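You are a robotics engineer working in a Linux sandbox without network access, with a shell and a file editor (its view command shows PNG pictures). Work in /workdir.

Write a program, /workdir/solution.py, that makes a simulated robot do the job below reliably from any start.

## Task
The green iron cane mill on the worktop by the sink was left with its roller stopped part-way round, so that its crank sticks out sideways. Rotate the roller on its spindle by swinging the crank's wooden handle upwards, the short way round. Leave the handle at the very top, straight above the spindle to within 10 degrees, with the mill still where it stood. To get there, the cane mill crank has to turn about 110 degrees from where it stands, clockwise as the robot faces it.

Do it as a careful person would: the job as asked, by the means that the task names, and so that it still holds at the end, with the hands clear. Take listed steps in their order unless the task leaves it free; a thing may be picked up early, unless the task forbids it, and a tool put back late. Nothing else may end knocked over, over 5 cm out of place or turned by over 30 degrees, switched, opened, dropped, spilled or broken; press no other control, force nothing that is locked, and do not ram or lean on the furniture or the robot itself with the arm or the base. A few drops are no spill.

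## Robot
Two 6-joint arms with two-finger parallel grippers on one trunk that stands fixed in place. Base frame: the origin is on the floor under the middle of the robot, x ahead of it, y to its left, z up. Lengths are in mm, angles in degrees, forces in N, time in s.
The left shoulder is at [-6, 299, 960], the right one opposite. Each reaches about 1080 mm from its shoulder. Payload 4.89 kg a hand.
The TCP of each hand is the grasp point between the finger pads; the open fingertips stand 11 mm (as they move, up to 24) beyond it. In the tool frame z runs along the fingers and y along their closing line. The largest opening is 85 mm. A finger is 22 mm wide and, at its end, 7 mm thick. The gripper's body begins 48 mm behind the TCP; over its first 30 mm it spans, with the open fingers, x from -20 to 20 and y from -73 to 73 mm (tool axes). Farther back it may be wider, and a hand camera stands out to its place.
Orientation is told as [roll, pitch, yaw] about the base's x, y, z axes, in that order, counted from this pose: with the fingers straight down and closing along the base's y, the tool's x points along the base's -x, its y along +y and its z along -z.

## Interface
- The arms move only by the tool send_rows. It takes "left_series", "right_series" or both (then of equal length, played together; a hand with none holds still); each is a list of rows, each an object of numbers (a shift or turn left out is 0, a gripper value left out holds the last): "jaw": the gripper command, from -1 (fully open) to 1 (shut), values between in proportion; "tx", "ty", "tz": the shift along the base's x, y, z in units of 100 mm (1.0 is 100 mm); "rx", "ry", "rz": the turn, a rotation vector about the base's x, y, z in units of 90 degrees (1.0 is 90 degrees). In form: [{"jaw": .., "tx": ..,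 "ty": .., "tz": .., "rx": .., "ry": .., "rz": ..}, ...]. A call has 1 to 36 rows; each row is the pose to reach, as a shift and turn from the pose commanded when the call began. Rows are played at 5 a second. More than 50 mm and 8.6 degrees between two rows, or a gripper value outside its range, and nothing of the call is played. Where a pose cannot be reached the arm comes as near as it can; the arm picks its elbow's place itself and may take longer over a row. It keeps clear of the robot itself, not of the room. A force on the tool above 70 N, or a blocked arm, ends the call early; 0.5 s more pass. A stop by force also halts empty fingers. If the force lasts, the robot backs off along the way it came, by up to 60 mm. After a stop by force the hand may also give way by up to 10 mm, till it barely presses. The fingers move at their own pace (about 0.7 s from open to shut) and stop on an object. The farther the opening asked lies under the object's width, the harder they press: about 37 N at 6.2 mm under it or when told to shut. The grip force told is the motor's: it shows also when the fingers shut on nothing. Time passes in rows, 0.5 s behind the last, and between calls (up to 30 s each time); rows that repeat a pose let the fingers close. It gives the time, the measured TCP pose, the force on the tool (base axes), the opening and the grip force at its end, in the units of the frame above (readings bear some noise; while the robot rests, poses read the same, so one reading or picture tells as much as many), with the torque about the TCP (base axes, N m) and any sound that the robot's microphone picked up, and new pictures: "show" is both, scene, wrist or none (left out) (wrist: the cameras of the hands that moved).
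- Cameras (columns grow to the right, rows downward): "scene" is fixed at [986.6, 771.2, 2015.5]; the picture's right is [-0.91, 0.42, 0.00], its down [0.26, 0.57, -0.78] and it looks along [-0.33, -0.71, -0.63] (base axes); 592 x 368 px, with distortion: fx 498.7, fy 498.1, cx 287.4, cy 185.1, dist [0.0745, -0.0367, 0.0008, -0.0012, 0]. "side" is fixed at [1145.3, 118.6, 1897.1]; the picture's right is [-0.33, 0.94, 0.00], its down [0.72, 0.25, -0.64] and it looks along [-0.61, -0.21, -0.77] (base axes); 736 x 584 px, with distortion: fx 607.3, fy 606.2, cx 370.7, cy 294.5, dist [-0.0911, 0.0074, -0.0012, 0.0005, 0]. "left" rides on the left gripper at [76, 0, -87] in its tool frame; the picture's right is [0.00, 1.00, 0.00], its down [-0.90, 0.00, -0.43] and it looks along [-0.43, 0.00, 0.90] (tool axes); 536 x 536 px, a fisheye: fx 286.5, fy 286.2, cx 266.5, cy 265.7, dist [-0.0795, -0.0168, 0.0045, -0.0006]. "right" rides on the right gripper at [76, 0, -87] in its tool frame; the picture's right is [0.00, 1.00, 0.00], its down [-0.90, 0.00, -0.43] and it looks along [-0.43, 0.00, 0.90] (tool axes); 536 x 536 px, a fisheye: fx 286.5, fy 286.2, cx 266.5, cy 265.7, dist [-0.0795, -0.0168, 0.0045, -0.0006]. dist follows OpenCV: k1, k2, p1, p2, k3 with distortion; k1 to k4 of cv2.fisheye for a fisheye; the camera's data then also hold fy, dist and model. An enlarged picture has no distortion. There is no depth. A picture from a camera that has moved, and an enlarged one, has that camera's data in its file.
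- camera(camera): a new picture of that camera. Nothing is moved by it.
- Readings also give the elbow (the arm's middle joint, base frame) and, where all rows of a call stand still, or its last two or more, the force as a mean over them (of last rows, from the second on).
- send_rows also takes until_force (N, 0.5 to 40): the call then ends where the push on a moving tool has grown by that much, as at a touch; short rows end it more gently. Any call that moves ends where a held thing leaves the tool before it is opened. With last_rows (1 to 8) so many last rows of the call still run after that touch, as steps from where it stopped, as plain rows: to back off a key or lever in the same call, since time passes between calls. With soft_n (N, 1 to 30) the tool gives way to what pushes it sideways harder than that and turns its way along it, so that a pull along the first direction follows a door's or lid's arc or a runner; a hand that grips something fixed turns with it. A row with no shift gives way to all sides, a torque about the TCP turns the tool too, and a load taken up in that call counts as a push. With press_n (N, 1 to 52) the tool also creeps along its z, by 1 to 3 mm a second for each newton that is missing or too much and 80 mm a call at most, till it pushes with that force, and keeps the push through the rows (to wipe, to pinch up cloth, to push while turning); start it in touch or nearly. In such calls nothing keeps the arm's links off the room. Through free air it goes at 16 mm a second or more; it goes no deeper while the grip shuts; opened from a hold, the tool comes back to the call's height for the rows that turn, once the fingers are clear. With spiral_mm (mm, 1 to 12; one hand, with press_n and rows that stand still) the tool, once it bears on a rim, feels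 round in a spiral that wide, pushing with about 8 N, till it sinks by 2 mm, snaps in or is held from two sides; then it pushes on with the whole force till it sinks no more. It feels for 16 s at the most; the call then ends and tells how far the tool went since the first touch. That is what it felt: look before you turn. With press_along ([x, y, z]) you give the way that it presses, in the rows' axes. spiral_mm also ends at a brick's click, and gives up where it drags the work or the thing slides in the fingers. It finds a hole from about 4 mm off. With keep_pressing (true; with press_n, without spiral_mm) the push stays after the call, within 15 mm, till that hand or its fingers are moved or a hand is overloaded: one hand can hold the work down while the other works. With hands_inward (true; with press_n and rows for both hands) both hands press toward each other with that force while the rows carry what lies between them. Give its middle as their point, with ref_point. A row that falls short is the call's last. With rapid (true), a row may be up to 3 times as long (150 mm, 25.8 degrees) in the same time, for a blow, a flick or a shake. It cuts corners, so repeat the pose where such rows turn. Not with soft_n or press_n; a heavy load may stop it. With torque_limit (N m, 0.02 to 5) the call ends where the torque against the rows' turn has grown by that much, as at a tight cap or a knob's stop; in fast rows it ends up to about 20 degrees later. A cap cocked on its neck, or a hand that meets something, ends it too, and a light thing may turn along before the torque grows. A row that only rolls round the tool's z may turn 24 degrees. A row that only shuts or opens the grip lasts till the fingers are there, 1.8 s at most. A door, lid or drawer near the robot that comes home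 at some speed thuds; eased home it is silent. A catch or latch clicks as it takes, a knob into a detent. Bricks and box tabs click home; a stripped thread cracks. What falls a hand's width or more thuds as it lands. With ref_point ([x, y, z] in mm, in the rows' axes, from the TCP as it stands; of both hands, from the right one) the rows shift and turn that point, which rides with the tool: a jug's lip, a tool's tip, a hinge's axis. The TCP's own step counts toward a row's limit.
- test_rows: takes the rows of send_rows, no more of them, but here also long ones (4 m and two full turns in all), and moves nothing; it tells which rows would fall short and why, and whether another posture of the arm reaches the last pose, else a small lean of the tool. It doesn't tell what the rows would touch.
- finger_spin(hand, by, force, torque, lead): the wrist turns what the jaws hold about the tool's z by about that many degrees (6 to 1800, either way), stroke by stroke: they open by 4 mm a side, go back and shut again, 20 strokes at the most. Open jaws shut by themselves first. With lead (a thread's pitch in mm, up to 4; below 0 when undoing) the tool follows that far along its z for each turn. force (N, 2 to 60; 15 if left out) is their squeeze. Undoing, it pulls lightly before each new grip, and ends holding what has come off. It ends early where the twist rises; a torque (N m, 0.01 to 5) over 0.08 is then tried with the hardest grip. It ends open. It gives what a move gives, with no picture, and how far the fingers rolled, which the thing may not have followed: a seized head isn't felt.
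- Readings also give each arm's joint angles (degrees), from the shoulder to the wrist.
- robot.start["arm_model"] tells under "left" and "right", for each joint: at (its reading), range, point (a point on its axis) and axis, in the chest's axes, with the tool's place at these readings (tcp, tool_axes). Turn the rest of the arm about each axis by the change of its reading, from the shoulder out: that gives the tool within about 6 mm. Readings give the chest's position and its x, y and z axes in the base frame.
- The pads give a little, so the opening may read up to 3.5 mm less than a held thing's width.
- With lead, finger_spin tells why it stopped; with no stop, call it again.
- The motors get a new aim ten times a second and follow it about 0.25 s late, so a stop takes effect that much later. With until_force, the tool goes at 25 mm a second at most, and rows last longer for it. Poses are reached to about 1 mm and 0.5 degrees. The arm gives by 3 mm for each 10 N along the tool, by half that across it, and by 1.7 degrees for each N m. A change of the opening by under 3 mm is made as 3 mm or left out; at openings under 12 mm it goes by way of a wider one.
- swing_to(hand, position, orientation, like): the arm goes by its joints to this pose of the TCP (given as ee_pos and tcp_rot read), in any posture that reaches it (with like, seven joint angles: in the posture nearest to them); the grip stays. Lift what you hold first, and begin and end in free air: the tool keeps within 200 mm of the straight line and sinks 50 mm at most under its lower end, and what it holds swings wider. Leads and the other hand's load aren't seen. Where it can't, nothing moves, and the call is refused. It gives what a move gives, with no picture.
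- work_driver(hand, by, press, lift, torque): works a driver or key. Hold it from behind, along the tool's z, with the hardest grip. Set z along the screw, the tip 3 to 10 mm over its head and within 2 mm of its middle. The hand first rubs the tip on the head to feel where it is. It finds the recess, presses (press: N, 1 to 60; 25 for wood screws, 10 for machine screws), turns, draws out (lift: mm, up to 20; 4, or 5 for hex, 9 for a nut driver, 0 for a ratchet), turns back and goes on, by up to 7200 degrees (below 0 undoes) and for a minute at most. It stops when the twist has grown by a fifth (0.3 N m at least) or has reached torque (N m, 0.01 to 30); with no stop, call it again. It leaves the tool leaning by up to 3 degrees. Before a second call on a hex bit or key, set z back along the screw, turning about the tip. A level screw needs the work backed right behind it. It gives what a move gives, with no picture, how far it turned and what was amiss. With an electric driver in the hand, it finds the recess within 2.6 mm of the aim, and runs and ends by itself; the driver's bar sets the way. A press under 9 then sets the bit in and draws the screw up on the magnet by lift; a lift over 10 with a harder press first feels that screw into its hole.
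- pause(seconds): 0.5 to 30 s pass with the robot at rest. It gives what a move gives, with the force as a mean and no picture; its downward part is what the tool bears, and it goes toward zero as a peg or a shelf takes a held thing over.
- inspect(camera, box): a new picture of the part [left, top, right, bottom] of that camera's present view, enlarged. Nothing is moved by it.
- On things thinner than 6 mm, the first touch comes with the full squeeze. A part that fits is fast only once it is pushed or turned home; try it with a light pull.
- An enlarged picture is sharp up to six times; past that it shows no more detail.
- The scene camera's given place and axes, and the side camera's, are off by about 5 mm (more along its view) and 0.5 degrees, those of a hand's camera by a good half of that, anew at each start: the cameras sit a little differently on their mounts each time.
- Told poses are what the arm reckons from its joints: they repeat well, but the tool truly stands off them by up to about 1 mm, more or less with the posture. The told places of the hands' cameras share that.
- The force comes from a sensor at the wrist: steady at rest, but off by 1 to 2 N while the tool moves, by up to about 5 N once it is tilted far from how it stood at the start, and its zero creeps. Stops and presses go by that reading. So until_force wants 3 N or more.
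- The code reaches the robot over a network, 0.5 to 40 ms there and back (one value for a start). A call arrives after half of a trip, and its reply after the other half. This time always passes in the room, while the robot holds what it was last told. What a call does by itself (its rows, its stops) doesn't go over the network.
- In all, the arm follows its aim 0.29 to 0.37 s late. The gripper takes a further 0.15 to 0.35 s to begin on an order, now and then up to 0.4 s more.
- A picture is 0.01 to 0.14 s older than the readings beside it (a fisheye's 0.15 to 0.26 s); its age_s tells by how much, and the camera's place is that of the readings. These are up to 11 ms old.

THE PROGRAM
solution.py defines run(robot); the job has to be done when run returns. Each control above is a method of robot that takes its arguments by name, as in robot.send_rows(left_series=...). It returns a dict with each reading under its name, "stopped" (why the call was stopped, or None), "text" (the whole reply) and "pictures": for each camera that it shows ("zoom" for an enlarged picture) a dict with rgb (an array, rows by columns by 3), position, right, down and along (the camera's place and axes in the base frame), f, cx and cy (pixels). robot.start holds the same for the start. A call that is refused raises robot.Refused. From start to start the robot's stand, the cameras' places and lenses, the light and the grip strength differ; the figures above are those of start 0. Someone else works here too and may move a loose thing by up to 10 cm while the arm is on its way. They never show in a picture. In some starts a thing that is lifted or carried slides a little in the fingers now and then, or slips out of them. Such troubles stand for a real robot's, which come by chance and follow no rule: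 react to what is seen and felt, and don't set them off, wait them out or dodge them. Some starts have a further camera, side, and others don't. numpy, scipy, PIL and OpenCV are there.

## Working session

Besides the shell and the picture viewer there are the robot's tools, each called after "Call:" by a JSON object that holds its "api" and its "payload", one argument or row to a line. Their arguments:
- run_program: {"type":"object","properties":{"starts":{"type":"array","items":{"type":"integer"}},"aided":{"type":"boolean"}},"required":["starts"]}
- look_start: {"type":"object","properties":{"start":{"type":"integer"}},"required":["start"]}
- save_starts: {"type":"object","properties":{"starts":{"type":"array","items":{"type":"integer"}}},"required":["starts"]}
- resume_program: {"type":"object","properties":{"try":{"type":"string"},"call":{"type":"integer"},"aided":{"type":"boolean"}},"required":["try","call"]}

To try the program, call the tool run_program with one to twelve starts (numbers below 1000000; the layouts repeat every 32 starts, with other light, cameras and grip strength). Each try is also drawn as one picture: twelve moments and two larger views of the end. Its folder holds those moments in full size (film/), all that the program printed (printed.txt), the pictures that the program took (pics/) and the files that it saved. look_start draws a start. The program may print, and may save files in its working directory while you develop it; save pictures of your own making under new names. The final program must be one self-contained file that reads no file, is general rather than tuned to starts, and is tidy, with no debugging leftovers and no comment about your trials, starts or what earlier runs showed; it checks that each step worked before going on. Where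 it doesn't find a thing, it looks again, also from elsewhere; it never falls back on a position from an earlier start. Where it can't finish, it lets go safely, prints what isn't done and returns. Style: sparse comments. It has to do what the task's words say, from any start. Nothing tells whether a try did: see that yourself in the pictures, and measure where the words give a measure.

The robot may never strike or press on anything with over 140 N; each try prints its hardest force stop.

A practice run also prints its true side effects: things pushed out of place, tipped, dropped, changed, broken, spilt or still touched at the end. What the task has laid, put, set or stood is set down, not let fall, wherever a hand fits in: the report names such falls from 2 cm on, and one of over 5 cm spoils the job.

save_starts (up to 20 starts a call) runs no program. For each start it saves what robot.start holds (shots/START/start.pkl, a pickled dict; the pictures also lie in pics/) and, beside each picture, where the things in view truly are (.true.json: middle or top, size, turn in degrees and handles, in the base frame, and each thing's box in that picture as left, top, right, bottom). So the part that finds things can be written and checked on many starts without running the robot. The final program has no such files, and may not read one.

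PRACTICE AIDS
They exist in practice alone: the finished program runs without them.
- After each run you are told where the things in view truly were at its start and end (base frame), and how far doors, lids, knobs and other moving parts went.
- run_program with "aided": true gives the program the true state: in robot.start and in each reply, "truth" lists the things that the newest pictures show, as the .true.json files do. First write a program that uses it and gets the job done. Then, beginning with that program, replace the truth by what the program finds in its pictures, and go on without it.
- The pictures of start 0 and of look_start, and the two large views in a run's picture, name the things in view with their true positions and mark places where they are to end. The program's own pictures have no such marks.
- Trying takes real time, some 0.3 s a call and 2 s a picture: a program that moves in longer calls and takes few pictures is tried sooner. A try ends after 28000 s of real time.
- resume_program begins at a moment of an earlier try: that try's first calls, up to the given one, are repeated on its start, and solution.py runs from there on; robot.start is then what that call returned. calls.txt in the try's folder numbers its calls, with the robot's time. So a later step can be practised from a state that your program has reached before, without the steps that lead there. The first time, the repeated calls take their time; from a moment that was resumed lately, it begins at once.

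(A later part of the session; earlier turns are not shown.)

View /workdir/runs/004_start0/film.png

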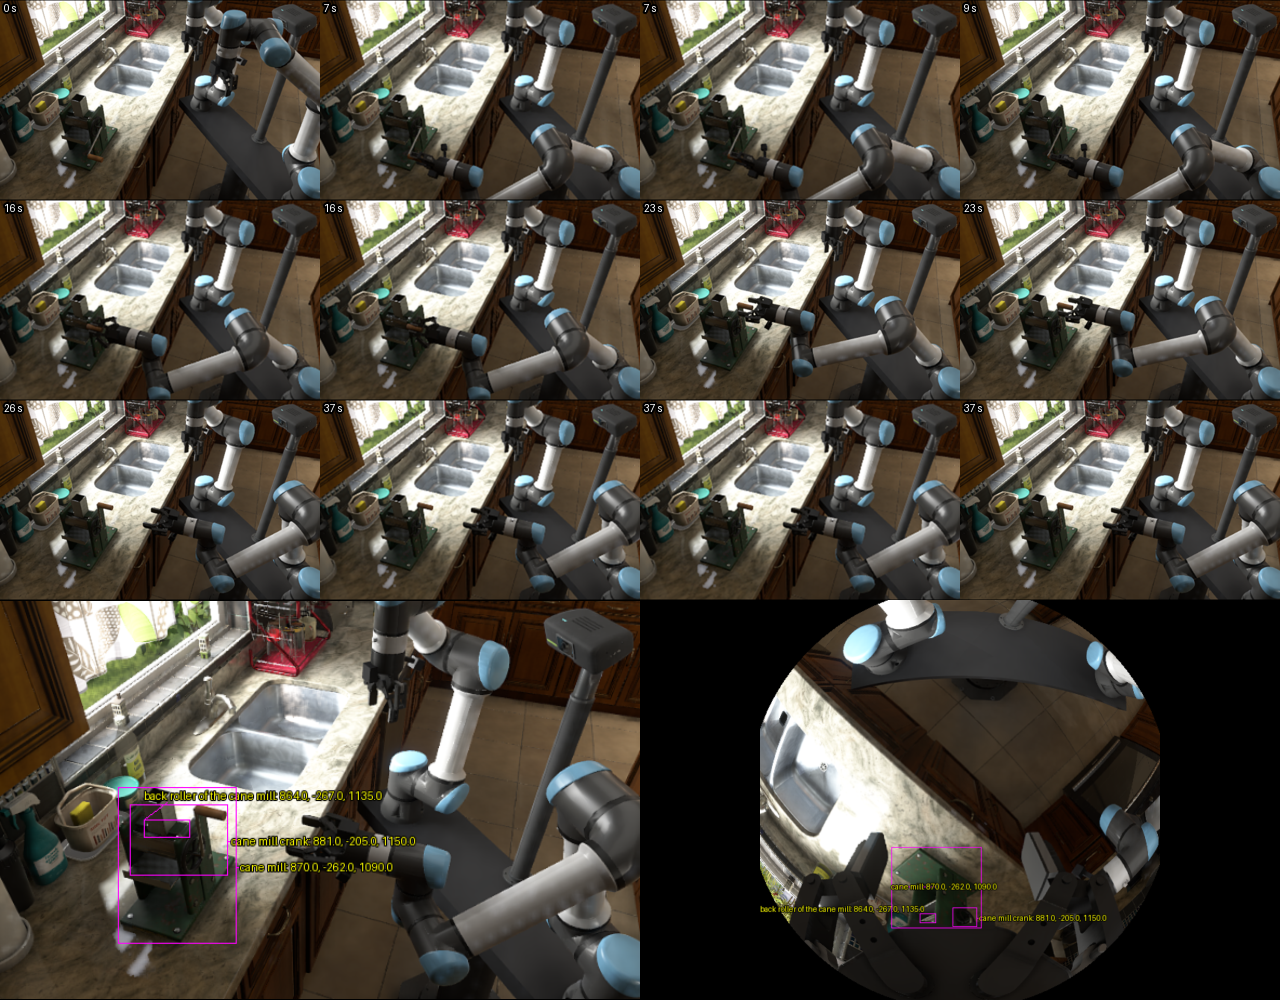

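View /workdir/m1.png

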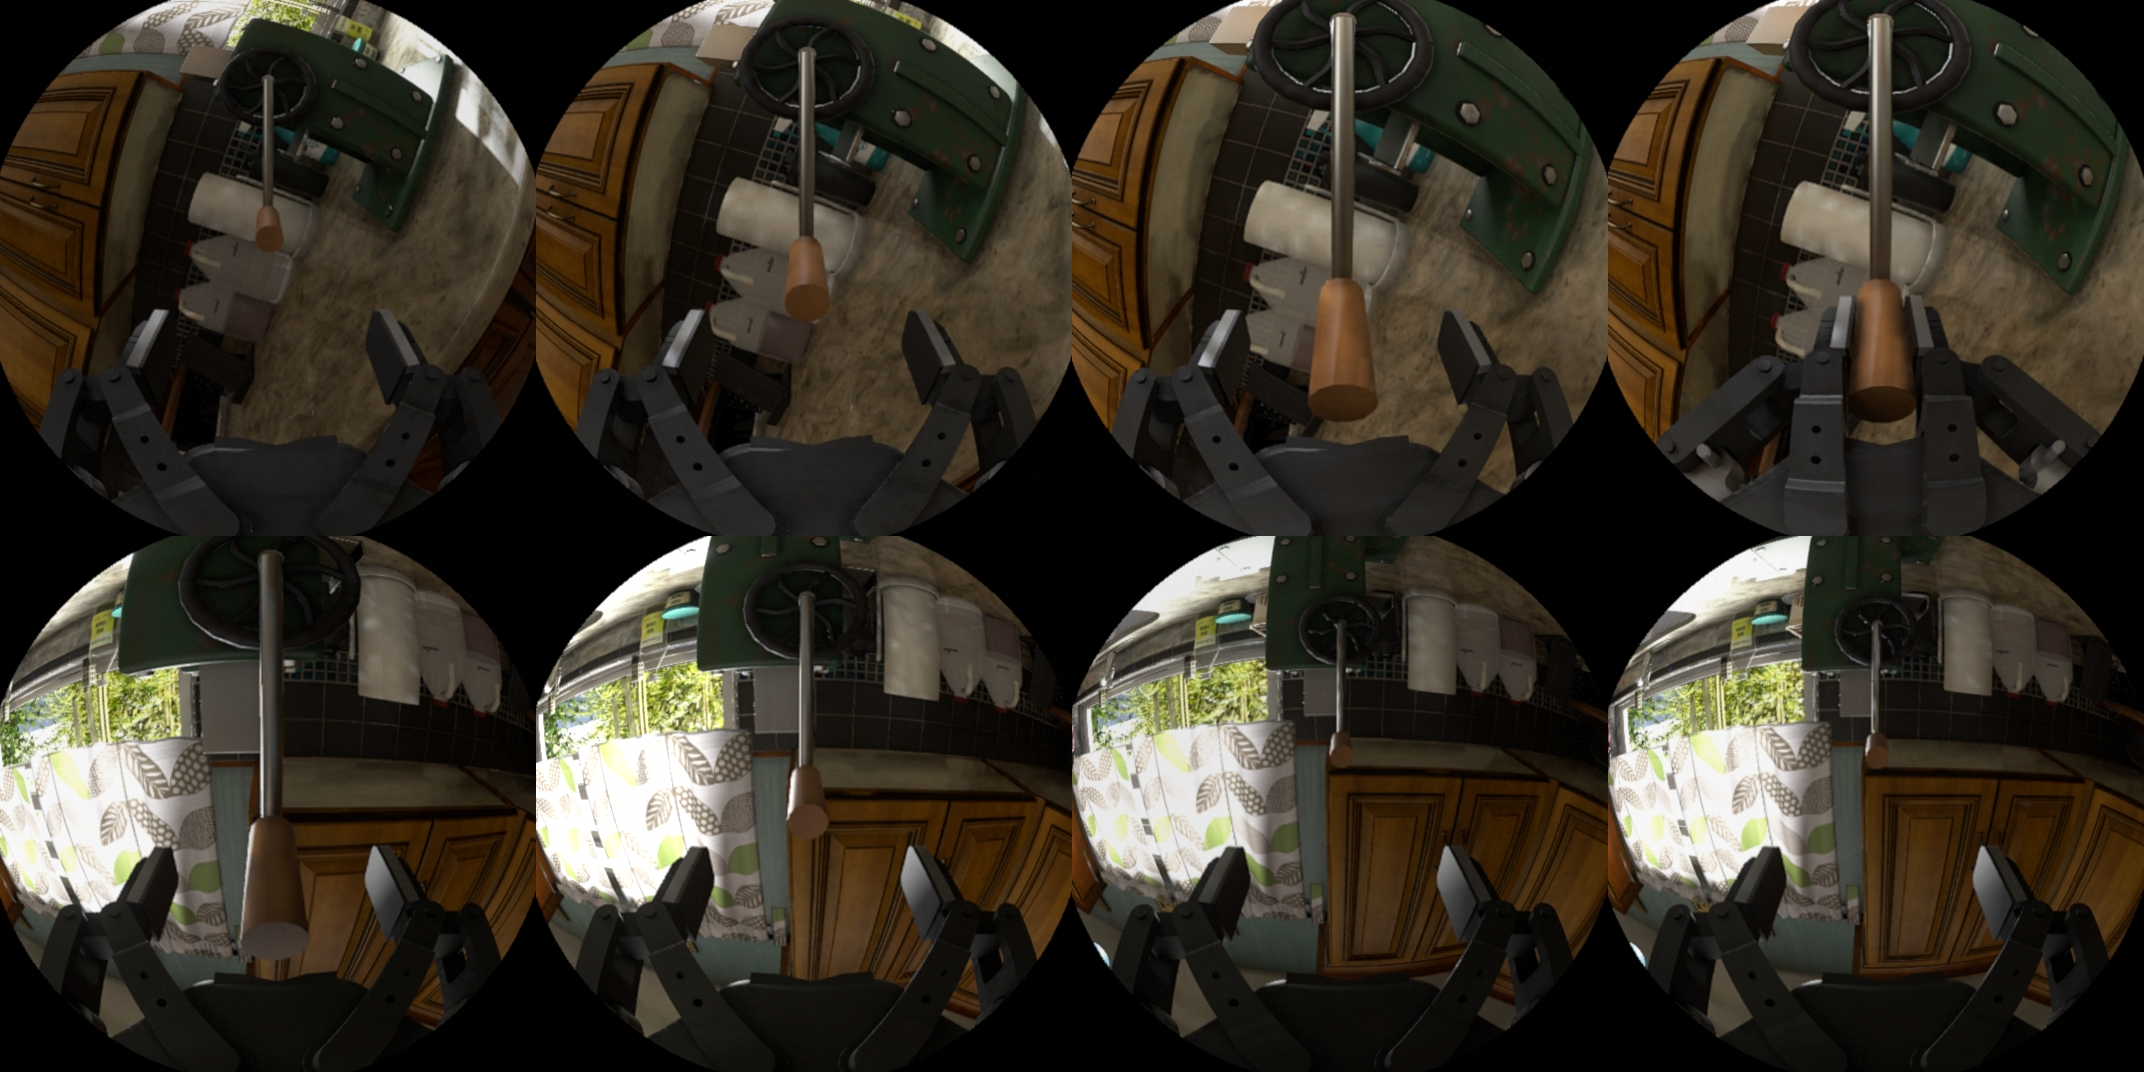

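```bash
cd /workdir; cat > dev.py <<'EOF'
import numpy as np, cv2, pickle, json
def project(c,P):
    P=np.asarray(P,float); d=P-c['position']
    x,y,z=d@c['right'],d@c['down'],d@c['along']
    k=c.get('dist'); fy=c.get('fy',c['f'])
    if c.get('model')=='fisheye':
        r=np.hypot(x,y)+1e-9; t=np.arctan2(r,z); s=t*(1+k[0]*t**2+k[1]*t**4+k[2]*t**6+k[3]*t**8)/r
        a,b=x*s,y*s
    else:
        a,b=x/z,y/z
        if k is not None:
            r=a*a+b*b; s=1+k[0]*r+k[1]*r*r+k[4]*r**3
            a,b=a*s+2*k[2]*a*b+k[3]*(r+2*a*a),b*s+k[2]*(r+2*b*b)+2*k[3]*a*b
    return np.stack([c['cx']+c['f']*a,c['cy']+fy*b],-1)
def load(i):
    s=pickle.load(open(f'shots/{i}/start.pkl','rb'))
    t=json.load(open(f'shots/{i}/pics/000_scene.true.json'))['things'][0]
    return s,t
EOF
python3 -c "
from dev import *
ims=[]
for cam in ('scene','side'):
  for i in range(40):
    s,t=load(i); c=s['pictures'][cam]
    uv=project(c,t['handles'][0])
    im=cv2.getRectSubPix(c['rgb'],(64,64),tuple(map(float,uv)))
    px=im[30:35,30:35].reshape(-1,3).mean(0)
    hsv=cv2.cvtColor(np.float32(px[None,None]/255),cv2.COLOR_RGB2HSV)[0,0]
    print(cam,i,uv.round(),c['rgb'].shape[:2],px.round(),hsv.round(2))
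    im=cv2.resize(im[:,:,::-1],None,fx=3,fy=3)
    cv2.putText(im,str(i),(5,20),0,0.6,(0,255,255),2)
    ims.append(im)
cv2.imwrite('m0.png',np.vstack([np.hstack(ims[r*10:r*10+10]) for r in range(8)]))
"
```

```text
scene 0 [183. 288.] (368, 592) [68. 50. 29.] [32.01  0.57  0.27]
scene 1 [227. 338.] (368, 592) [81. 54. 31.] [27.61  0.61  0.32]
scene 2 [180. 341.] (368, 592) [107.  71.  44.] [25.49  0.59  0.42]
scene 3 [149. 333.] (368, 592) [73. 48. 26.] [28.24  0.64  0.29]
scene 4 [199. 300.] (368, 592) [73. 51. 29.] [30.64  0.6   0.29]
scene 5 [200. 340.] (368, 592) [63. 38. 17.] [26.37  0.72  0.25]
scene 6 [206. 350.] (368, 592) [54. 34. 16.] [28.01  0.71  0.21]
scene 7 [181. 289.] (368, 592) [108.  70.  37.] [28.35  0.65  0.42]
scene 8 [226. 344.] (368, 592) [90. 61. 35.] [27.98  0.6   0.35]
scene 9 [268. 338.] (368, 592) [128.  86.  53.] [26.3   0.59  0.5 ]
scene 10 [207. 349.] (368, 592) [45. 27. 12.] [27.86  0.74  0.18]
scene 11 [264. 339.] (368, 592) [131.  90.  57.] [26.64  0.57  0.51]
scene 12 [198. 302.] (368, 592) [54. 38. 21.] [30.4   0.61  0.21]
scene 13 [137. 341.] (368, 592) [71. 60. 39.] [38.09  0.45  0.28]
scene 14 [274. 344.] (368, 592) [72. 46. 23.] [28.31  0.68  0.28]
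scene 15 [232. 319.] (368, 592) [139. 100.  65.] [28.64  0.53  0.54]
scene 16 [261. 319.] (368, 592) [119.  80.  47.] [27.28  0.61  0.47]
scene 17 [250. 313.] (368, 592) [70. 41. 19.] [25.27  0.72  0.27]
scene 18 [215. 339.] (368, 592) [80. 53. 30.] [27.99  0.63  0.31]
scene 19 [278. 346.] (368, 592) [80. 52. 27.] [27.64  0.66  0.31]
scene 20 [178. 341.] (368, 592) [100.  68.  41.] [26.78  0.59  0.39]
scene 21 [269. 320.] (368, 592) [118.  79.  48.] [26.18  0.59  0.46]
scene 22 [133. 345.] (368, 592) [85. 60. 42.] [25.67  0.51  0.33]
scene 23 [185. 288.] (368, 592) [48. 29. 12.] [27.95  0.75  0.19]
scene 24 [263. 337.] (368, 592) [64. 40. 18.] [28.25  0.71  0.25]
scene 25 [188. 350.] (368, 592) [72. 43. 18.] [26.86  0.74  0.28]
scene 26 [169. 340.] (368, 592) [98. 58. 30.] [24.82  0.7   0.38]
scene 27 [257. 349.] (368, 592) [57. 34. 15.] [26.41  0.74  0.22]
scene 28 [186. 286.] (368, 592) [117.  85.  52.] [30.13  0.56  0.46]
scene 29 [270. 338.] (368, 592) [104.  72.  45.] [27.65  0.56  0.41]
scene 30 [217. 345.] (368, 592) [125.  89.  57.] [28.14  0.55  0.49]
scene 31 [214. 339.] (368, 592) [132.  88.  51.] [27.    0.61  0.52]
scene 32 [134. 328.] (368, 592) [106.  76.  52.] [26.76  0.5   0.41]
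scene 33 [146. 348.] (368, 592) [95. 67. 39.] [30.04  0.58  0.37]
scene 34 [200. 302.] (368, 592) [102.  60.  30.] [25.41  0.71  0.4 ]
scene 35 [161. 353.] (368, 592) [66. 52. 33.] [35.24  0.5   0.26]
scene 36 [209. 348.] (368, 592) [74. 46. 24.] [26.34  0.67  0.29]
scene 37 [187. 298.] (368, 592) [66. 46. 28.] [28.79  0.58  0.26]
scene 38 [231. 310.] (368, 592) [69. 41. 22.] [23.99  0.68  0.27]
scene 39 [146. 340.] (368, 592) [118.  77.  45.] [26.5   0.62  0.46]
side 0 [333. 516.] (584, 736) [66. 54. 40.] [32.29  0.39  0.26]
side 1 [213. 423.] (584, 736) [95. 67. 41.] [28.52  0.56  0.37]
side 2 [532. 272.] (584, 736) [114.  75.  42.] [26.9   0.63  0.45]
side 3 [517. 378.] (584, 736) [165. 123.  78.] [30.99  0.52  0.65]
side 4 [379. 513.] (584, 736) [90. 58. 32.] [26.66  0.64  0.35]
side 5 [297. 389.] (584, 736) [116.  94.  74.] [28.47  0.36  0.45]
side 6 [218. 424.] (584, 736) [75. 42. 20.] [24.33  0.73  0.29]
side 7 [338. 521.] (584, 736) [127.  85.  55.] [24.33  0.56  0.5 ]
side 8 [214. 428.] (584, 736) [69. 45. 25.] [27.09  0.64  0.27]
side 9 [233. 441.] (584, 736) [60. 36. 16.] [27.27  0.73  0.24]
side 10 [209. 422.] (584, 736) [104.  75.  50.] [27.68  0.52  0.41]
side 11 [223. 449.] (584, 736) [109.  71.  40.] [26.25  0.63  0.43]
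side 12 [306. 502.] (584, 736) [84. 52. 28.] [26.    0.67  0.33]
side 13 [218. 435.] (584, 736) [119.  76.  43.] [25.92  0.64  0.47]
side 14 [215. 425.] (584, 736) [113.  82.  59.] [26.    0.47  0.44]
side 15 [208. 422.] (584, 736) [146. 107.  66.] [30.25  0.55  0.57]
side 16 [224. 438.] (584, 736) [89. 57. 29.] [27.75  0.68  0.35]
side 17 [223. 424.] (584, 736) [47. 29. 13.] [27.59  0.73  0.19]
side 18 [362. 256.] (584, 736) [103.  70.  41.] [28.14  0.61  0.41]
side 19 [233. 449.] (584, 736) [86. 55. 29.] [26.93  0.67  0.34]
side 20 [527. 303.] (584, 736) [154. 105.  60.] [28.61  0.61  0.6 ]
side 21 [172. 506.] (584, 736) [74. 40. 17.] [24.24  0.77  0.29]
side 22 [330. 487.] (584, 736) [96. 65. 43.] [25.14  0.56  0.38]
side 23 [334. 516.] (584, 736) [86. 56. 31.] [27.66  0.64  0.34]
side 24 [208. 434.] (584, 736) [45. 28. 12.] [28.56  0.73  0.17]
side 25 [296. 395.] (584, 736) [80. 52. 30.] [26.86  0.63  0.31]
side 26 [250. 396.] (584, 736) [77. 47. 25.] [24.69  0.67  0.3 ]
side 27 [220. 445.] (584, 736) [47. 29. 12.] [29.49  0.74  0.19]
side 28 [323. 525.] (584, 736) [98. 65. 41.] [24.9   0.59  0.39]
side 29 [233. 443.] (584, 736) [76. 48. 26.] [26.63  0.65  0.3 ]
side 30 [209. 428.] (584, 736) [114.  75.  46.] [26.13  0.6   0.45]
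side 31 [209. 430.] (584, 736) [65. 40. 17.] [29.8   0.74  0.25]
side 32 [314. 479.] (584, 736) [105.  72.  47.] [26.52  0.55  0.41]
side 33 [511. 392.] (584, 736) [164. 114.  70.] [28.48  0.58  0.64]
side 34 [500. 438.] (584, 736) [124.  85.  54.] [27.05  0.56  0.49]
side 35 [233. 485.] (584, 736) [81. 52. 27.] [28.29  0.67  0.32]
side 36 [212. 422.] (584, 736) [120.  83.  53.] [26.99  0.56  0.47]
side 37 [348. 514.] (584, 736) [73. 45. 22.] [26.8   0.7   0.29]
side 38 [197. 356.] (584, 736) [90. 59. 36.] [25.34  0.6   0.35]
side 39 [517. 391.] (584, 736) [151. 101.  61.] [26.83  0.6   0.59]
```

View /workdir/m0.png

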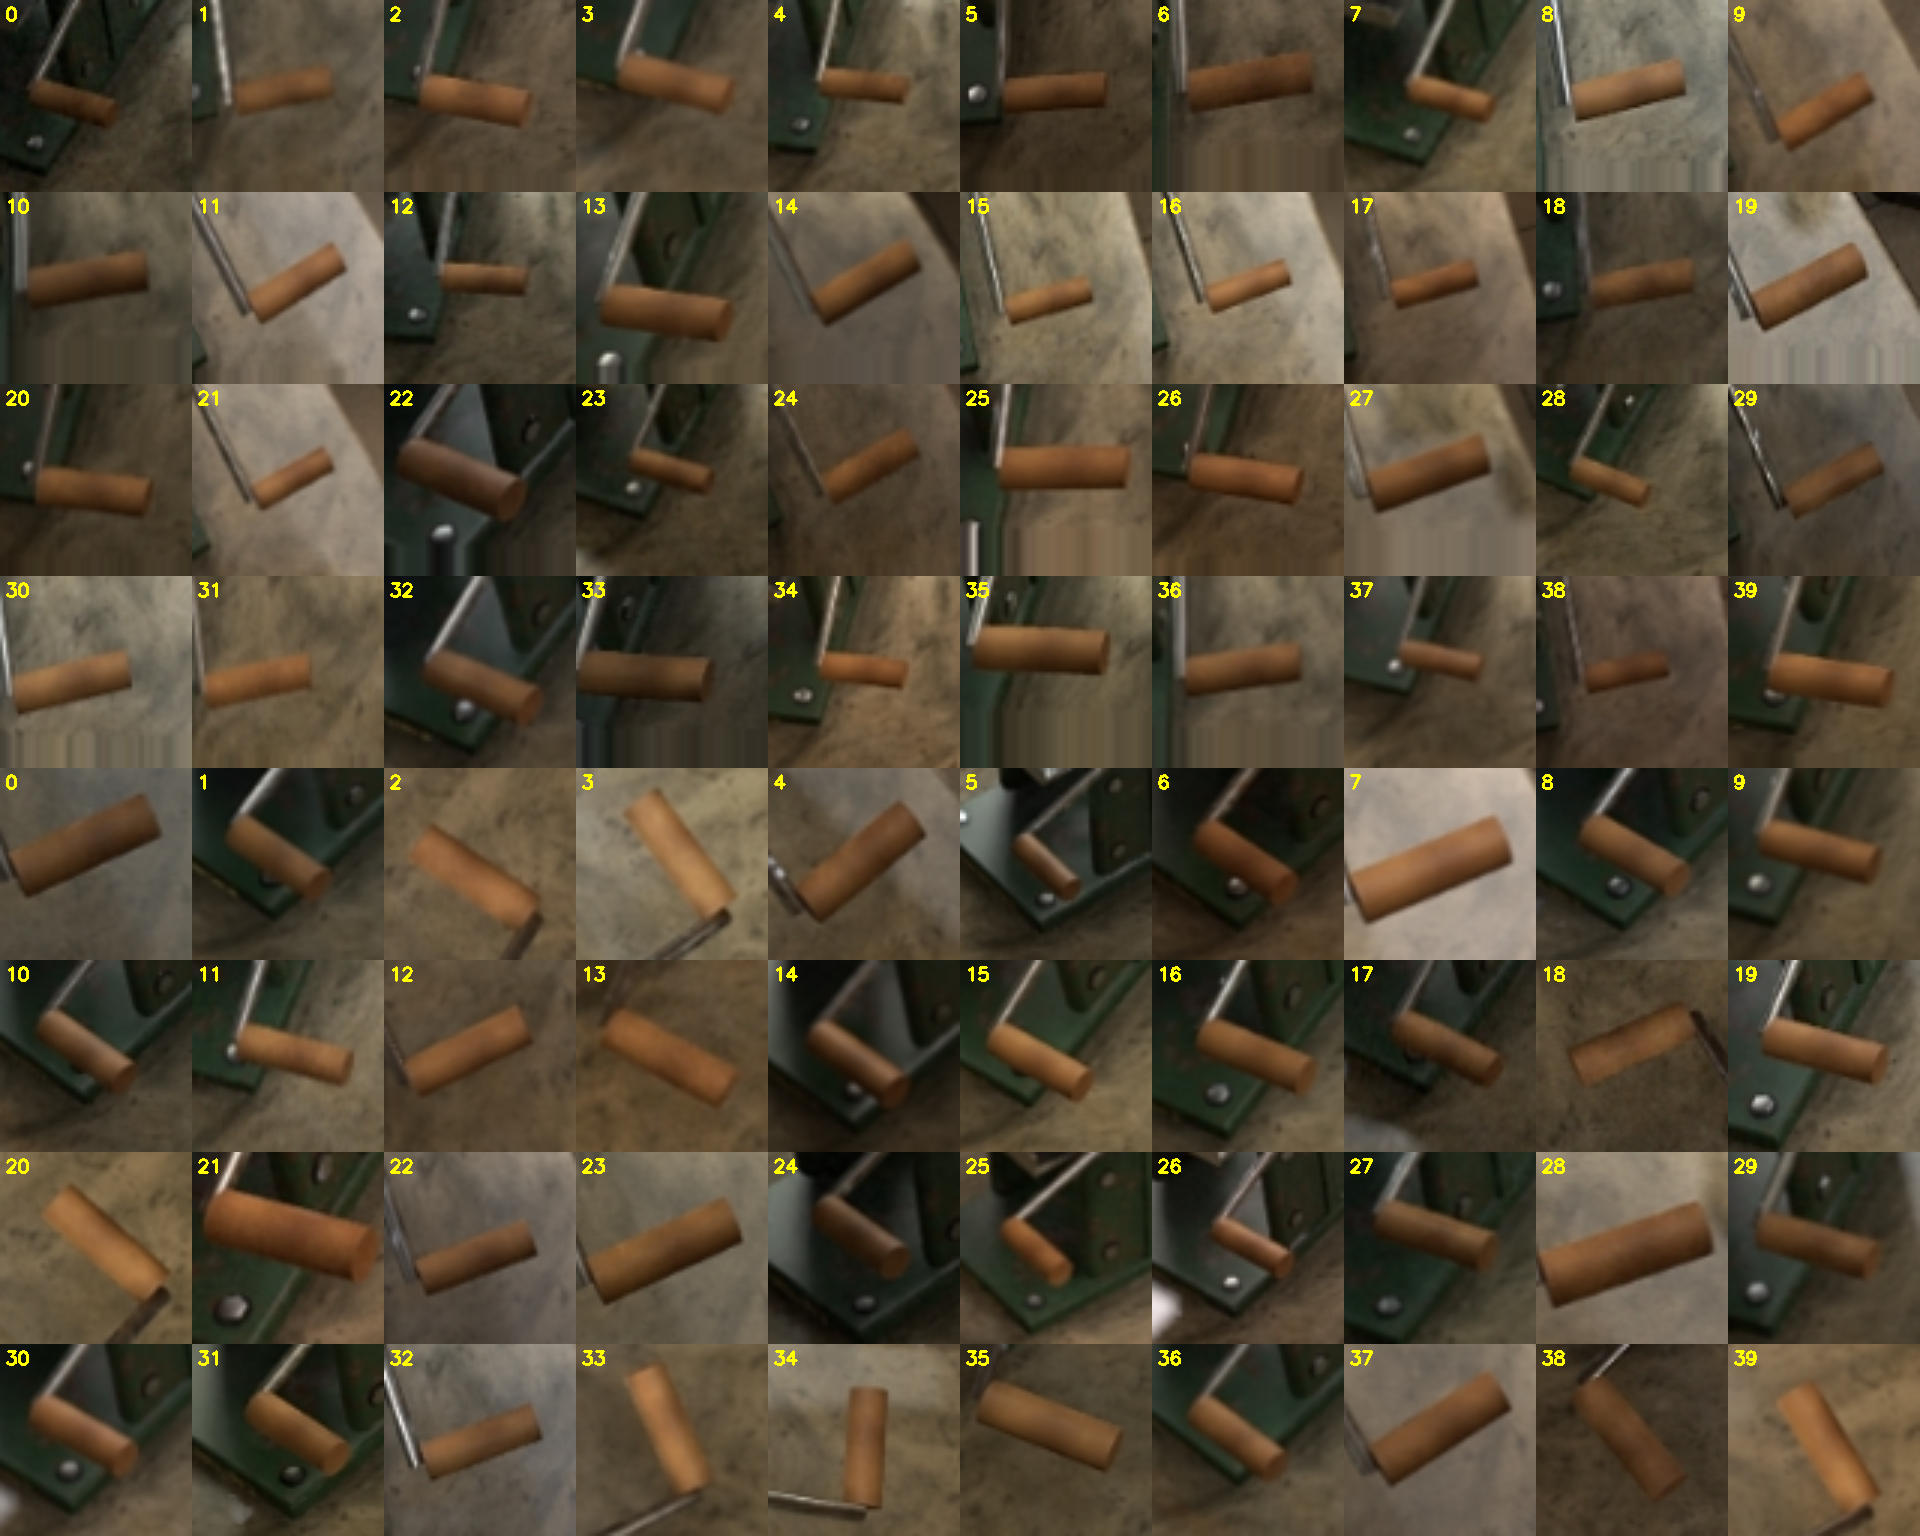

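```bash
cd /workdir; cat > solution.py <<'EOF'
import numpy as np, pickle
from scipy.spatial.transform import Rotation as Rot
UP=np.array([0,0,1.])
R0=np.diag([-1.,1,-1])
def unit(v): return v/np.linalg.norm(v,axis=-1,keepdims=True)
def turn(axis,deg): return Rot.from_rotvec(axis*deg,degrees=True).as_matrix()
def project(c,P):
    P=np.asarray(P,float); d=P-c['position']
    x,y,z=d@c['right'],d@c['down'],d@c['along']
    k=c.get('dist'); fy=c.get('fy',c['f'])
    r=np.hypot(x,y)+1e-9; t=np.arctan2(r,z); s=t*(1+k[0]*t**2+k[1]*t**4+k[2]*t**6+k[3]*t**8)/r
    return np.stack([c['cx']+c['f']*x*s,c['cy']+fy*y*s],-1)
class Arm:
    def __init__(s,robot,name):
        s.robot,s.name=robot,name
        s.last=robot.start
        s.p,s.R=s.measured()
        c=robot.start['pictures'][name]; s.lens=c
        s.eye=s.R.T@(c['position']-s.p); s.axes=s.R.T@np.c_[c['right'],c['down'],c['along']]
    def measured(s):
        return np.array(s.last[s.name+'_ee_pos']),Rot.from_euler('xyz',s.last[s.name+'_tcp_rot'],degrees=True).as_matrix()@R0
    def play(s,ps,jaw=None,**kw):
        rows=[]
        for p,R in ps:
            rv=Rot.from_matrix(R@s.R.T).as_rotvec(degrees=True)
            rows.append(dict(zip(('tx','ty','tz','rx','ry','rz'),map(float,np.r_[(p-s.p)/100,rv/90]))))
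            if jaw is not None: rows[-1]['jaw']=jaw
        s.last=r=s.robot.send_rows(**{s.name+'_series':rows},**kw)
        s.p,s.R=ps[-1]
        n=s.name
        print(n,r['time'],r['stopped'],(s.measured()[0]-s.p).round(1),'F',r[n+'_wrist_force'],'T',r[n+'_torque'],r[n+'_gripper_width'],r[n+'_joint angles'])
        return r
    def go(s,p,R,step=35,**kw):
        rv=Rot.from_matrix(R@s.R.T).as_rotvec(degrees=True)
        n=int(max(np.linalg.norm(p-s.p)/step,np.linalg.norm(rv)/7.5))+1
        return s.play([(s.p+(p-s.p)*k/n,Rot.from_rotvec(rv*k/n,degrees=True).as_matrix()@s.R) for k in list(range(1,n+1))+[n,n]],**kw)
    def aim(s,c,target):
        al=unit(target-c); rt=unit(np.cross(UP,al))
        R=np.c_[rt,np.cross(al,rt),al]@turn(np.array([1.,0,0]),-12)@s.axes.T
        return c-R@s.eye,R
    def zoom(s,pts):
        p,R=s.measured(); A=R@s.axes
        c=dict(s.lens,position=p+R@s.eye,right=A[:,0],down=A[:,1],along=A[:,2])
        uv=project(c,pts); lo,hi=uv.min(0),uv.max(0); m=(lo+hi)/2; h=(hi-lo).max()/2+30
        box=np.clip(np.r_[m-h,m+h],0,535).astype(int).tolist()
        return s.robot.inspect(camera=s.name,box=box)['pictures']['zoom']
def run(robot):
    st=robot.start
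    rng=np.random.default_rng(int(st['left_ee_pos'][1]*10))
    t=st['truth'][0]
    piv=np.array(t['pivot']); ax=unit(np.array(t['axis'])); h=np.array(t['handles'][0]); ang=t['now']
    left=np.cross(UP,ax)
    L,Rr=Arm(robot,'left'),Arm(robot,'right')
    log={'pivot':piv,'axis':ax,'sets':[]}
    pics={}
    tgt=np.array([800.,0,1000])
    Rr.go(*Rr.aim(np.array([300.,-320,1430]),tgt))
    L.go(*L.aim(np.array([330.,200,1430]),tgt))
    for c in ('left','right','scene'): pics.update(robot.camera(camera=c)['pictures'])
    if 'side' in st['pictures']: pics['side']=st['pictures']['side']
    log['survey']=pics
    def views(h,ang):
        hub=piv-ax*35
        m=(hub+h)/2+rng.normal(0,8,3); a=m.copy(); a[2]=max(h[2],hub[2])
        out=[]
        pts=np.array([piv+55*(np.cos(q)*left+np.sin(q)*UP) for q in np.arange(8)*np.pi/4]+[h+ax*40,h-ax*40])
        for az,el,d in ((-30,22,340),(0,38,360),(32,15,340)):
            az,el=np.radians([az,el])
            c=a+d*(np.cos(el)*(-ax*np.cos(az)+left*np.sin(az))+np.sin(el)*UP)
            L.go(*L.aim(c,m))
            out.append(L.zoom(pts))
        log['sets'].append({'angle':ang,'pics':out})
    views(h,ang)
    for goal in ([180] if rng.random()<0.6 else [rng.uniform(100,170),180]):
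        rad=h-piv; rad-=ax*(rad@ax); rad=unit(rad)
        R=np.c_[-rad,np.cross(ax,-rad),ax]
        L.go(h-ax*200,R)
        L.go(h-ax*110,R)
        log['sets'].append({'angle':ang,'pre':True,'pics':[robot.camera(camera='left')['pictures']['left']]})
        L.go(h,R,step=10)
        L.go(h,R,jaw=1)
        ps=[(piv+turn(ax,a)@(h-piv),turn(ax,a)@R) for a in np.linspace(0,goal-ang,30)[1:]]
        L.play(ps)
        h,R=ps[-1]
        L.go(h,R,jaw=-1)
        L.go(h-ax*200,R,step=20)
        ang=goal
        views(h,ang)
    print(robot.camera(camera='scene')['truth'])
    pickle.dump(log,open('log.pkl','wb'))
EOF
```

```text
(no output)
```

Call:
{"api": "run_program", "payload": {
  "starts": [0,1,2,3,5,7,9,13,18,22,24,38],
  "aided": true
}}

```text
start 0: the program ran to its end; ended at 44 s after 26 calls; force stops 0; side effects: none; picture: runs/005_start0/film.png
truly, at the start (base frame, mm): cane mill crank middle [891.0, -195.0, 1130.0], turned to 69.9 degrees (shut 0.0, open 360.0)
truly, at the end (base frame, mm): cane mill crank middle [881.0, -205.0, 1150.0], turned to 179.9 degrees (shut 0.0, open 360.0); back roller of the cane mill middle [864.0, -267.0, 1135.0], turned to 179.9 degrees (shut 0.0, open 360.0)
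truly, parts that move: cane mill crank turns from 0 (shut) to 360 (open) degrees: 69.9 at the start, 69.8 to 179.9 on the way, 179.9 at the end; back roller of the cane mill turns from 0 (shut) to 360 (open) degrees: 69.9 at the start, 69.8 to 179.9 on the way, 179.9 at the end; cutlery cupboard left drawer slides from 0 (shut) to 420 (open) mm: 0 at the start, 0 to 0 on the way, 0 at the end; cutlery cupboard right drawer slides from 0 (shut) to 420 (open) mm: 0 at the start, 0 to 0 on the way, 0 at the end
right 2.5 None [ 0.2 -0.   0.3] F [1.6, 0.6, -1.6] T [-0.03, 0.08, -0.01] 85.1 [-17.1, -32.9, 0.0, 86.4, 82.4, 60.3, -42.2]
left 4.7 None [-0.2 -0.1 -0.2] F [-1.3, -1.3, 0.7] T [0.16, -0.07, 0.14] 85.1 [15.7, -19.3, 0.0, 82.0, 98.8, 85.6, -5.9]
left 7.8 None [-0.1 -0.2 -0.3] F [-1.2, -0.9, 0.3] T [0.09, -0.05, 0.13] 85.1 [30.6, 15.1, 0.0, 78.4, 142.0, 102.0, 10.2]
left 9.9 None [ 0.4 -0.1  0.1] F [-0.7, -1.0, 1.4] T [0.19, 0.03, 0.11] 85.1 [14.3, 23.7, 0.0, 47.2, 101.4, 73.2, -26.1]
left 12.1 None [-0.1 -0.   0.2] F [0.3, -0.4, 1.9] T [0.21, 0.1, 0.01] 85.1 [-2.9, 28.8, 0.0, 59.0, 102.9, 35.2, -71.8]
left 16.6 None [-0.4  0.5  0.1] F [-1.3, -1.1, 1.6] T [0.14, 0.18, 0.31] 85.1 [-0.2, 38.9, 0.0, 102.1, 231.2, 44.9, 110.3]
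left 18.2 None [-0.3 -0.5 -0.3] F [-2.1, -0.7, 1.4] T [0.11, 0.18, 0.35] 85.1 [6.1, 46.5, 0.0, 86.3, 223.0, 51.1, 110.3]
left 21.4 None [-0.3 -0.1 -0.3] F [-2.1, -0.7, 1.5] T [0.11, 0.19, 0.37] 85.1 [11.8, 58.0, 0.0, 62.6, 210.7, 56.9, 110.3]
left 23.7 None [-0.3 -0.1 -0.5] F [-2.0, -1.2, 1.8] T [0.22, -0.01, 0.42] 22.0 [11.8, 58.0, 0.0, 62.6, 210.7, 56.9, 110.3]
left 30.1 None [0.2 0.6 0.6] F [0.8, 1.3, 2.3] T [0.31, -0.1, 0.42] 22.0 [21.6, 41.3, 0.0, 64.1, 195.6, 66.8, -0.3]
left 32.5 None [-0.2  0.2  0.4] F [-1.6, -0.6, 0.8] T [0.05, 0.12, 0.29] 85.1 [21.6, 41.3, 0.0, 64.2, 195.6, 66.7, -0.4]
left 35.7 None [-0.1  0.3 -0.3] F [-1.7, -1.0, 1.4] T [0.1, 0.17, 0.36] 85.1 [11.9, 16.2, 0.0, 103.6, 210.1, 57.1, 0.2]
left 38.4 None [-0.2 -0.1 -0.3] F [-1.2, -1.1, 0.5] T [0.11, -0.05, 0.14] 85.1 [35.6, 19.4, 0.0, 50.1, 112.4, 104.3, 15.2]
left 40.6 None [-17.6 -15.2 -15.8] F [-0.3, -0.8, 0.7] T [0.13, 0.03, 0.07] 85.1 [22.5, 37.1, 0.0, 4.7, 75.1, 82.0, -13.4]
left 43.8 None [-17.  -16.  -16.4] F [-0.6, -0.6, 2.2] T [0.25, 0.04, 0.14] 85.1 [2.9, 22.9, 0.0, 52.9, 102.6, 41.0, -54.0]
[{'name': 'cane mill crank', 'centre': [881.0, -205.0, 1150.0], 'handles': [[795.0, -118.0, 1275.0]], 'moves': 'turns', 'axis': [0.71, -0.71, 0.0], 'pivot': [846.0, -170.0, 1135.0], 'now': 179.9, 'shut_open': [0.0, 360.0]}, {'name': 'back roller of the cane mill', 'centre': [864.0, -267.0, 1135.0], 'moves': 'turns', 'axis': [-0.71, 0.71, 0.0], 'pivot': [864.0, -267.0, 1135.0], 'now': 179.9, 'shut_open': [0.0, 360.0]}]

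start 1: the program ran to its end; ended at 42 s after 26 calls; force stops 0; side effects: none; picture: runs/005_start1/film.png
truly, at the start (base frame, mm): cane mill crank middle [926.0, -160.0, 1130.0], turned to 69.9 degrees (shut 0.0, open 360.0)
truly, at the end (base frame, mm): cane mill crank middle [916.0, -169.0, 1150.0], turned to 179.8 degrees (shut 0.0, open 360.0); back roller of the cane mill middle [900.0, -232.0, 1135.0], turned to 179.8 degrees (shut 0.0, open 360.0)
truly, parts that move: cane mill crank turns from 0 (shut) to 360 (open) degrees: 69.9 at the start, 69.9 to 179.8 on the way, 179.8 at the end; back roller of the cane mill turns from 0 (shut) to 360 (open) degrees: 69.9 at the start, 69.9 to 179.8 on the way, 179.8 at the end; cutlery cupboard left drawer slides from 0 (shut) to 420 (open) mm: 0 at the start, 0 to 0 on the way, 0 at the end; cutlery cupboard right drawer slides from 0 (shut) to 420 (open) mm: 0 at the start, 0 to 0 on the way, 0 at the end
right 2.5 None [-0.1  0.1  0.1] F [-3.2, 0.4, 0.5] T [-0.09, -0.29, -0.21] 85.2 [-17.6, -33.0, 0.0, 86.5, 82.2, 59.9, -42.4]
left 4.7 None [-0.1 -0.1 -0. ] F [-0.5, -0.6, -0.9] T [0.01, -0.11, 0.05] 85.2 [16.0, -19.2, 0.0, 81.8, 99.0, 86.0, -5.7]
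left 7.8 None [ 0.1 -0.3 -0. ] F [-0.7, -0.4, -0.5] T [-0.01, -0.1, 0.03] 85.2 [24.9, 17.6, 0.0, 75.2, 142.3, 97.6, 6.4]
left 9.8 None [ 0.  -0.2 -0.4] F [-0.5, -1.0, -0.7] T [0.06, -0.08, 0.06] 85.2 [10.0, 29.8, 0.0, 38.0, 97.7, 70.5, -29.6]
left 12.1 None [ 0.1 -0.  -0.3] F [-0.5, -0.7, -0.6] T [-0.02, -0.03, 0.07] 85.2 [-5.6, 37.0, 0.0, 45.5, 94.0, 33.6, -76.3]
left 16.5 None [-0.3 -0.1  0. ] F [-0.7, -0.9, -0.8] T [-0.1, -0.05, 0.12] 85.2 [-3.8, 41.4, 0.0, 96.9, 228.3, 41.4, 110.1]
left 18.1 None [-0.2 -0.2 -0.2] F [-1.0, -0.8, -1.3] T [-0.18, -0.11, 0.15] 85.2 [2.6, 48.9, 0.0, 81.2, 220.2, 47.7, 110.0]
left 21.4 None [-0.2  0.1 -0.5] F [-0.8, -0.6, -1.2] T [-0.14, -0.11, 0.1] 85.2 [8.5, 60.9, 0.0, 56.6, 207.4, 53.7, 110.0]
left 23.4 None [-0.2  0.2 -0.5] F [-0.9, -0.2, -0.3] T [-0.13, 0.06, 0.04] 22.0 [8.5, 60.8, 0.0, 56.6, 207.4, 53.7, 110.0]
left 29.8 None [ 0.9  1.  -0.4] F [0.4, 1.6, -1.3] T [0.1, -0.22, 0.31] 22.0 [17.7, 43.3, 0.0, 60.8, 194.1, 62.9, -0.4]
left 31.9 None [-0.4 -0.1 -0.6] F [-0.6, -0.9, -1.1] T [-0.13, -0.1, 0.09] 85.2 [17.7, 43.2, 0.0, 60.9, 193.9, 62.5, -0.1]
left 35.1 None [ 0.1 -0.5 -0.6] F [-0.4, -1.2, -1.1] T [-0.15, -0.12, 0.11] 85.2 [6.9, 18.4, 0.0, 100.4, 208.6, 51.8, -0.1]
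left 37.7 None [-0.1 -0.3 -0.5] F [-0.4, -0.4, -0.2] T [0.02, -0.04, 0.01] 85.2 [32.5, 20.9, 0.0, 47.8, 111.5, 102.2, 12.7]
left 39.3 None [-21.5 -20.8 -22.5] F [-0.5, -0.9, -0.1] T [0.06, -0.05, 0.06] 85.2 [21.0, 39.8, 0.0, 1.4, 75.2, 82.1, -12.8]
left 41.6 None [-21.8 -20.4 -21.7] F [-0.9, -1.1, -0.7] T [0.0, -0.11, 0.11] 85.2 [1.6, 25.2, 0.0, 50.8, 103.2, 40.6, -52.9]
[{'name': 'cane mill crank', 'centre': [916.0, -169.0, 1150.0], 'handles': [[830.0, -83.0, 1275.0]], 'moves': 'turns', 'axis': [0.71, -0.71, 0.0], 'pivot': [882.0, -135.0, 1135.0], 'now': 179.8, 'shut_open': [0.0, 360.0]}, {'name': 'back roller of the cane mill', 'centre': [900.0, -232.0, 1135.0], 'moves': 'turns', 'axis': [-0.71, 0.71, 0.0], 'pivot': [899.0, -232.0, 1135.0], 'now': 179.8, 'shut_open': [0.0, 360.0]}]

start 2: the program ran to its end; ended at 42 s after 26 calls; force stops 0; side effects: none; picture: runs/005_start2/film.png
truly, at the start (base frame, mm): cane mill crank middle [891.0, -124.0, 1130.0], turned to 69.9 degrees (shut 0.0, open 360.0)
truly, at the end (base frame, mm): cane mill crank middle [881.0, -134.0, 1150.0], turned to 180.2 degrees (shut 0.0, open 360.0); back roller of the cane mill middle [864.0, -197.0, 1135.0], turned to 180.2 degrees (shut 0.0, open 360.0)
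truly, parts that move: cane mill crank turns from 0 (shut) to 360 (open) degrees: 69.9 at the start, 69.6 to 180.2 on the way, 180.2 at the end; back roller of the cane mill turns from 0 (shut) to 360 (open) degrees: 69.9 at the start, 69.6 to 180.2 on the way, 180.2 at the end; cutlery cupboard left drawer slides from 0 (shut) to 420 (open) mm: 0 at the start, 0 to 0 on the way, 0 at the end; cutlery cupboard right drawer slides from 0 (shut) to 420 (open) mm: 0 at the start, 0 to 0 on the way, 0 at the end
right 2.5 None [ 0.   0.7 -0.3] F [-0.7, 2.6, -0.1] T [-0.28, -0.05, -0.24] 85.2 [-17.0, -33.0, 0.0, 86.7, 83.0, 60.4, -41.6]
left 4.8 None [-0.1 -0.  -0.4] F [0.8, 0.3, -0.2] T [0.0, 0.05, -0.05] 85.2 [15.8, -19.3, 0.0, 81.9, 98.7, 85.7, -5.9]
left 7.8 None [ 0.2 -0.1 -0.6] F [1.5, 0.9, -0.4] T [-0.06, 0.08, -0.14] 85.2 [23.7, 7.6, 0.0, 88.8, 148.6, 97.0, 5.2]
left 9.9 None [ 0.1 -0.  -0.2] F [0.2, -0.7, 0.4] T [0.14, 0.03, 0.06] 85.2 [6.8, 16.9, 0.0, 57.0, 104.5, 67.9, -32.3]
left 12.2 None [-0.4 -0.3 -0.2] F [0.8, -0.4, 0.4] T [0.11, 0.04, 0.01] 85.2 [-9.9, 26.6, 0.0, 60.7, 92.6, 30.7, -84.0]
left 16.7 None [-0.2 -0.1 -0.1] F [1.0, 1.4, 0.4] T [0.05, -0.02, -0.16] 85.2 [-8.1, 37.7, 0.0, 104.4, 232.2, 36.9, 110.2]
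left 18.4 None [ 0.2 -0.2 -0.1] F [1.6, 1.2, -0.2] T [0.0, -0.06, -0.22] 85.2 [-0.8, 44.6, 0.0, 90.2, 224.8, 44.2, 110.1]
left 21.7 None [-0.1 -0.5  0.3] F [0.4, 1.3, -0.2] T [0.0, -0.06, -0.1] 85.2 [6.1, 54.9, 0.0, 68.8, 213.8, 51.1, 110.1]
left 23.8 None [ 0.  -0.5  0.3] F [0.9, 0.7, 0.0] T [0.06, -0.2, -0.05] 22.0 [6.1, 54.9, 0.0, 68.8, 213.7, 51.1, 110.1]
left 30.3 None [0.4 0.2 0.3] F [0.8, 2.9, -0.8] T [0.06, -0.16, -0.14] 22.0 [15.7, 36.3, 0.0, 72.7, 199.1, 60.9, -0.2]
left 32.4 None [-0.1 -0.3  0.3] F [1.0, 0.9, -0.6] T [-0.03, -0.11, -0.12] 85.2 [15.7, 36.3, 0.0, 72.8, 199.1, 60.9, -0.2]
left 35.7 None [ 0.   0.2 -0. ] F [1.3, 1.4, -0.2] T [0.01, -0.08, -0.2] 85.2 [3.0, 12.5, 0.0, 108.3, 210.9, 48.2, -0.2]
left 38.4 None [-0.5 -0.3  0.3] F [1.3, 0.5, -0.3] T [-0.01, 0.09, -0.08] 85.2 [30.8, 11.9, 0.0, 59.5, 113.4, 100.9, 11.8]
left 40.1 None [-5.5 -5.1 -5.7] F [0.9, 0.1, 0.1] T [0.03, 0.1, -0.03] 85.2 [15.1, 35.7, 0.0, 2.3, 66.2, 76.5, -24.2]
left 42.4 None [-5.8 -4.8 -6.1] F [0.7, -0.5, 0.0] T [0.08, 0.07, 0.01] 85.2 [-3.2, 24.2, 0.0, 44.8, 82.6, 40.7, -71.7]
[{'name': 'cane mill crank', 'centre': [881.0, -134.0, 1150.0], 'handles': [[794.0, -48.0, 1275.0]], 'moves': 'turns', 'axis': [0.71, -0.71, 0.0], 'pivot': [846.0, -100.0, 1135.0], 'now': 180.2, 'shut_open': [0.0, 360.0]}, {'name': 'back roller of the cane mill', 'centre': [864.0, -197.0, 1135.0], 'moves': 'turns', 'axis': [-0.71, 0.71, 0.0], 'pivot': [864.0, -197.0, 1135.0], 'now': 180.2, 'shut_open': [0.0, 360.0]}]

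start 3: the program ran to its end; ended at 42 s after 26 calls; force stops 0; side effects: none; picture: runs/005_start3/film.png
truly, at the start (base frame, mm): cane mill crank middle [891.0, -195.0, 1130.0], turned to 69.9 degrees (shut 0.0, open 360.0)
truly, at the end (base frame, mm): cane mill crank middle [881.0, -205.0, 1150.0], turned to 180.3 degrees (shut 0.0, open 360.0); back roller of the cane mill middle [864.0, -267.0, 1135.0], turned to 180.3 degrees (shut 0.0, open 360.0)
truly, parts that move: cane mill crank turns from 0 (shut) to 360 (open) degrees: 69.9 at the start, 69.8 to 180.3 on the way, 180.3 at the end; back roller of the cane mill turns from 0 (shut) to 360 (open) degrees: 69.9 at the start, 69.8 to 180.3 on the way, 180.3 at the end; cutlery cupboard left drawer slides from 0 (shut) to 420 (open) mm: 0 at the start, 0 to 0 on the way, 0 at the end; cutlery cupboard right drawer slides from 0 (shut) to 420 (open) mm: 0 at the start, 0 to 0 on the way, 0 at the end
right 2.5 None [-0.4 -0.6 -0.1] F [-0.6, 1.3, 0.2] T [-0.19, -0.05, -0.19] 85.1 [-17.9, -33.3, 0.0, 86.5, 82.0, 59.8, -42.7]
left 4.8 None [-0.4  0.  -0.1] F [0.6, 1.5, -0.2] T [-0.24, 0.02, -0.12] 85.1 [16.0, -19.3, 0.0, 82.0, 98.9, 85.9, -5.7]
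left 7.9 None [-0.4 -0.1 -0.6] F [0.2, 1.4, -0.5] T [-0.2, -0.07, -0.16] 85.1 [30.7, 13.9, 0.0, 80.4, 144.0, 101.9, 10.2]
left 9.9 None [ 0.1  0.2 -0.1] F [0.1, 1.0, -0.7] T [-0.21, -0.03, -0.05] 85.1 [14.1, 21.8, 0.0, 50.3, 103.4, 72.7, -26.2]
left 12.2 None [0.1 0.  0. ] F [-0.8, 3.0, -1.8] T [-0.51, -0.15, 0.0] 85.1 [-3.3, 27.5, 0.0, 61.1, 103.1, 34.1, -72.8]
left 16.7 None [-0.3 -0.2  0. ] F [-1.2, 4.3, -1.2] T [-0.21, -0.17, -0.3] 85.1 [-0.2, 38.8, 0.0, 102.0, 230.8, 44.7, 110.1]
left 18.4 None [-0.5  0.   0. ] F [-1.2, 4.5, -1.6] T [-0.26, -0.22, -0.35] 85.1 [6.0, 46.3, 0.0, 86.5, 222.8, 50.9, 110.1]
left 21.6 None [ 0.  -0.1 -0.6] F [-1.4, 4.3, -2.0] T [-0.29, -0.23, -0.31] 85.1 [11.8, 57.9, 0.0, 62.6, 210.4, 56.7, 110.1]
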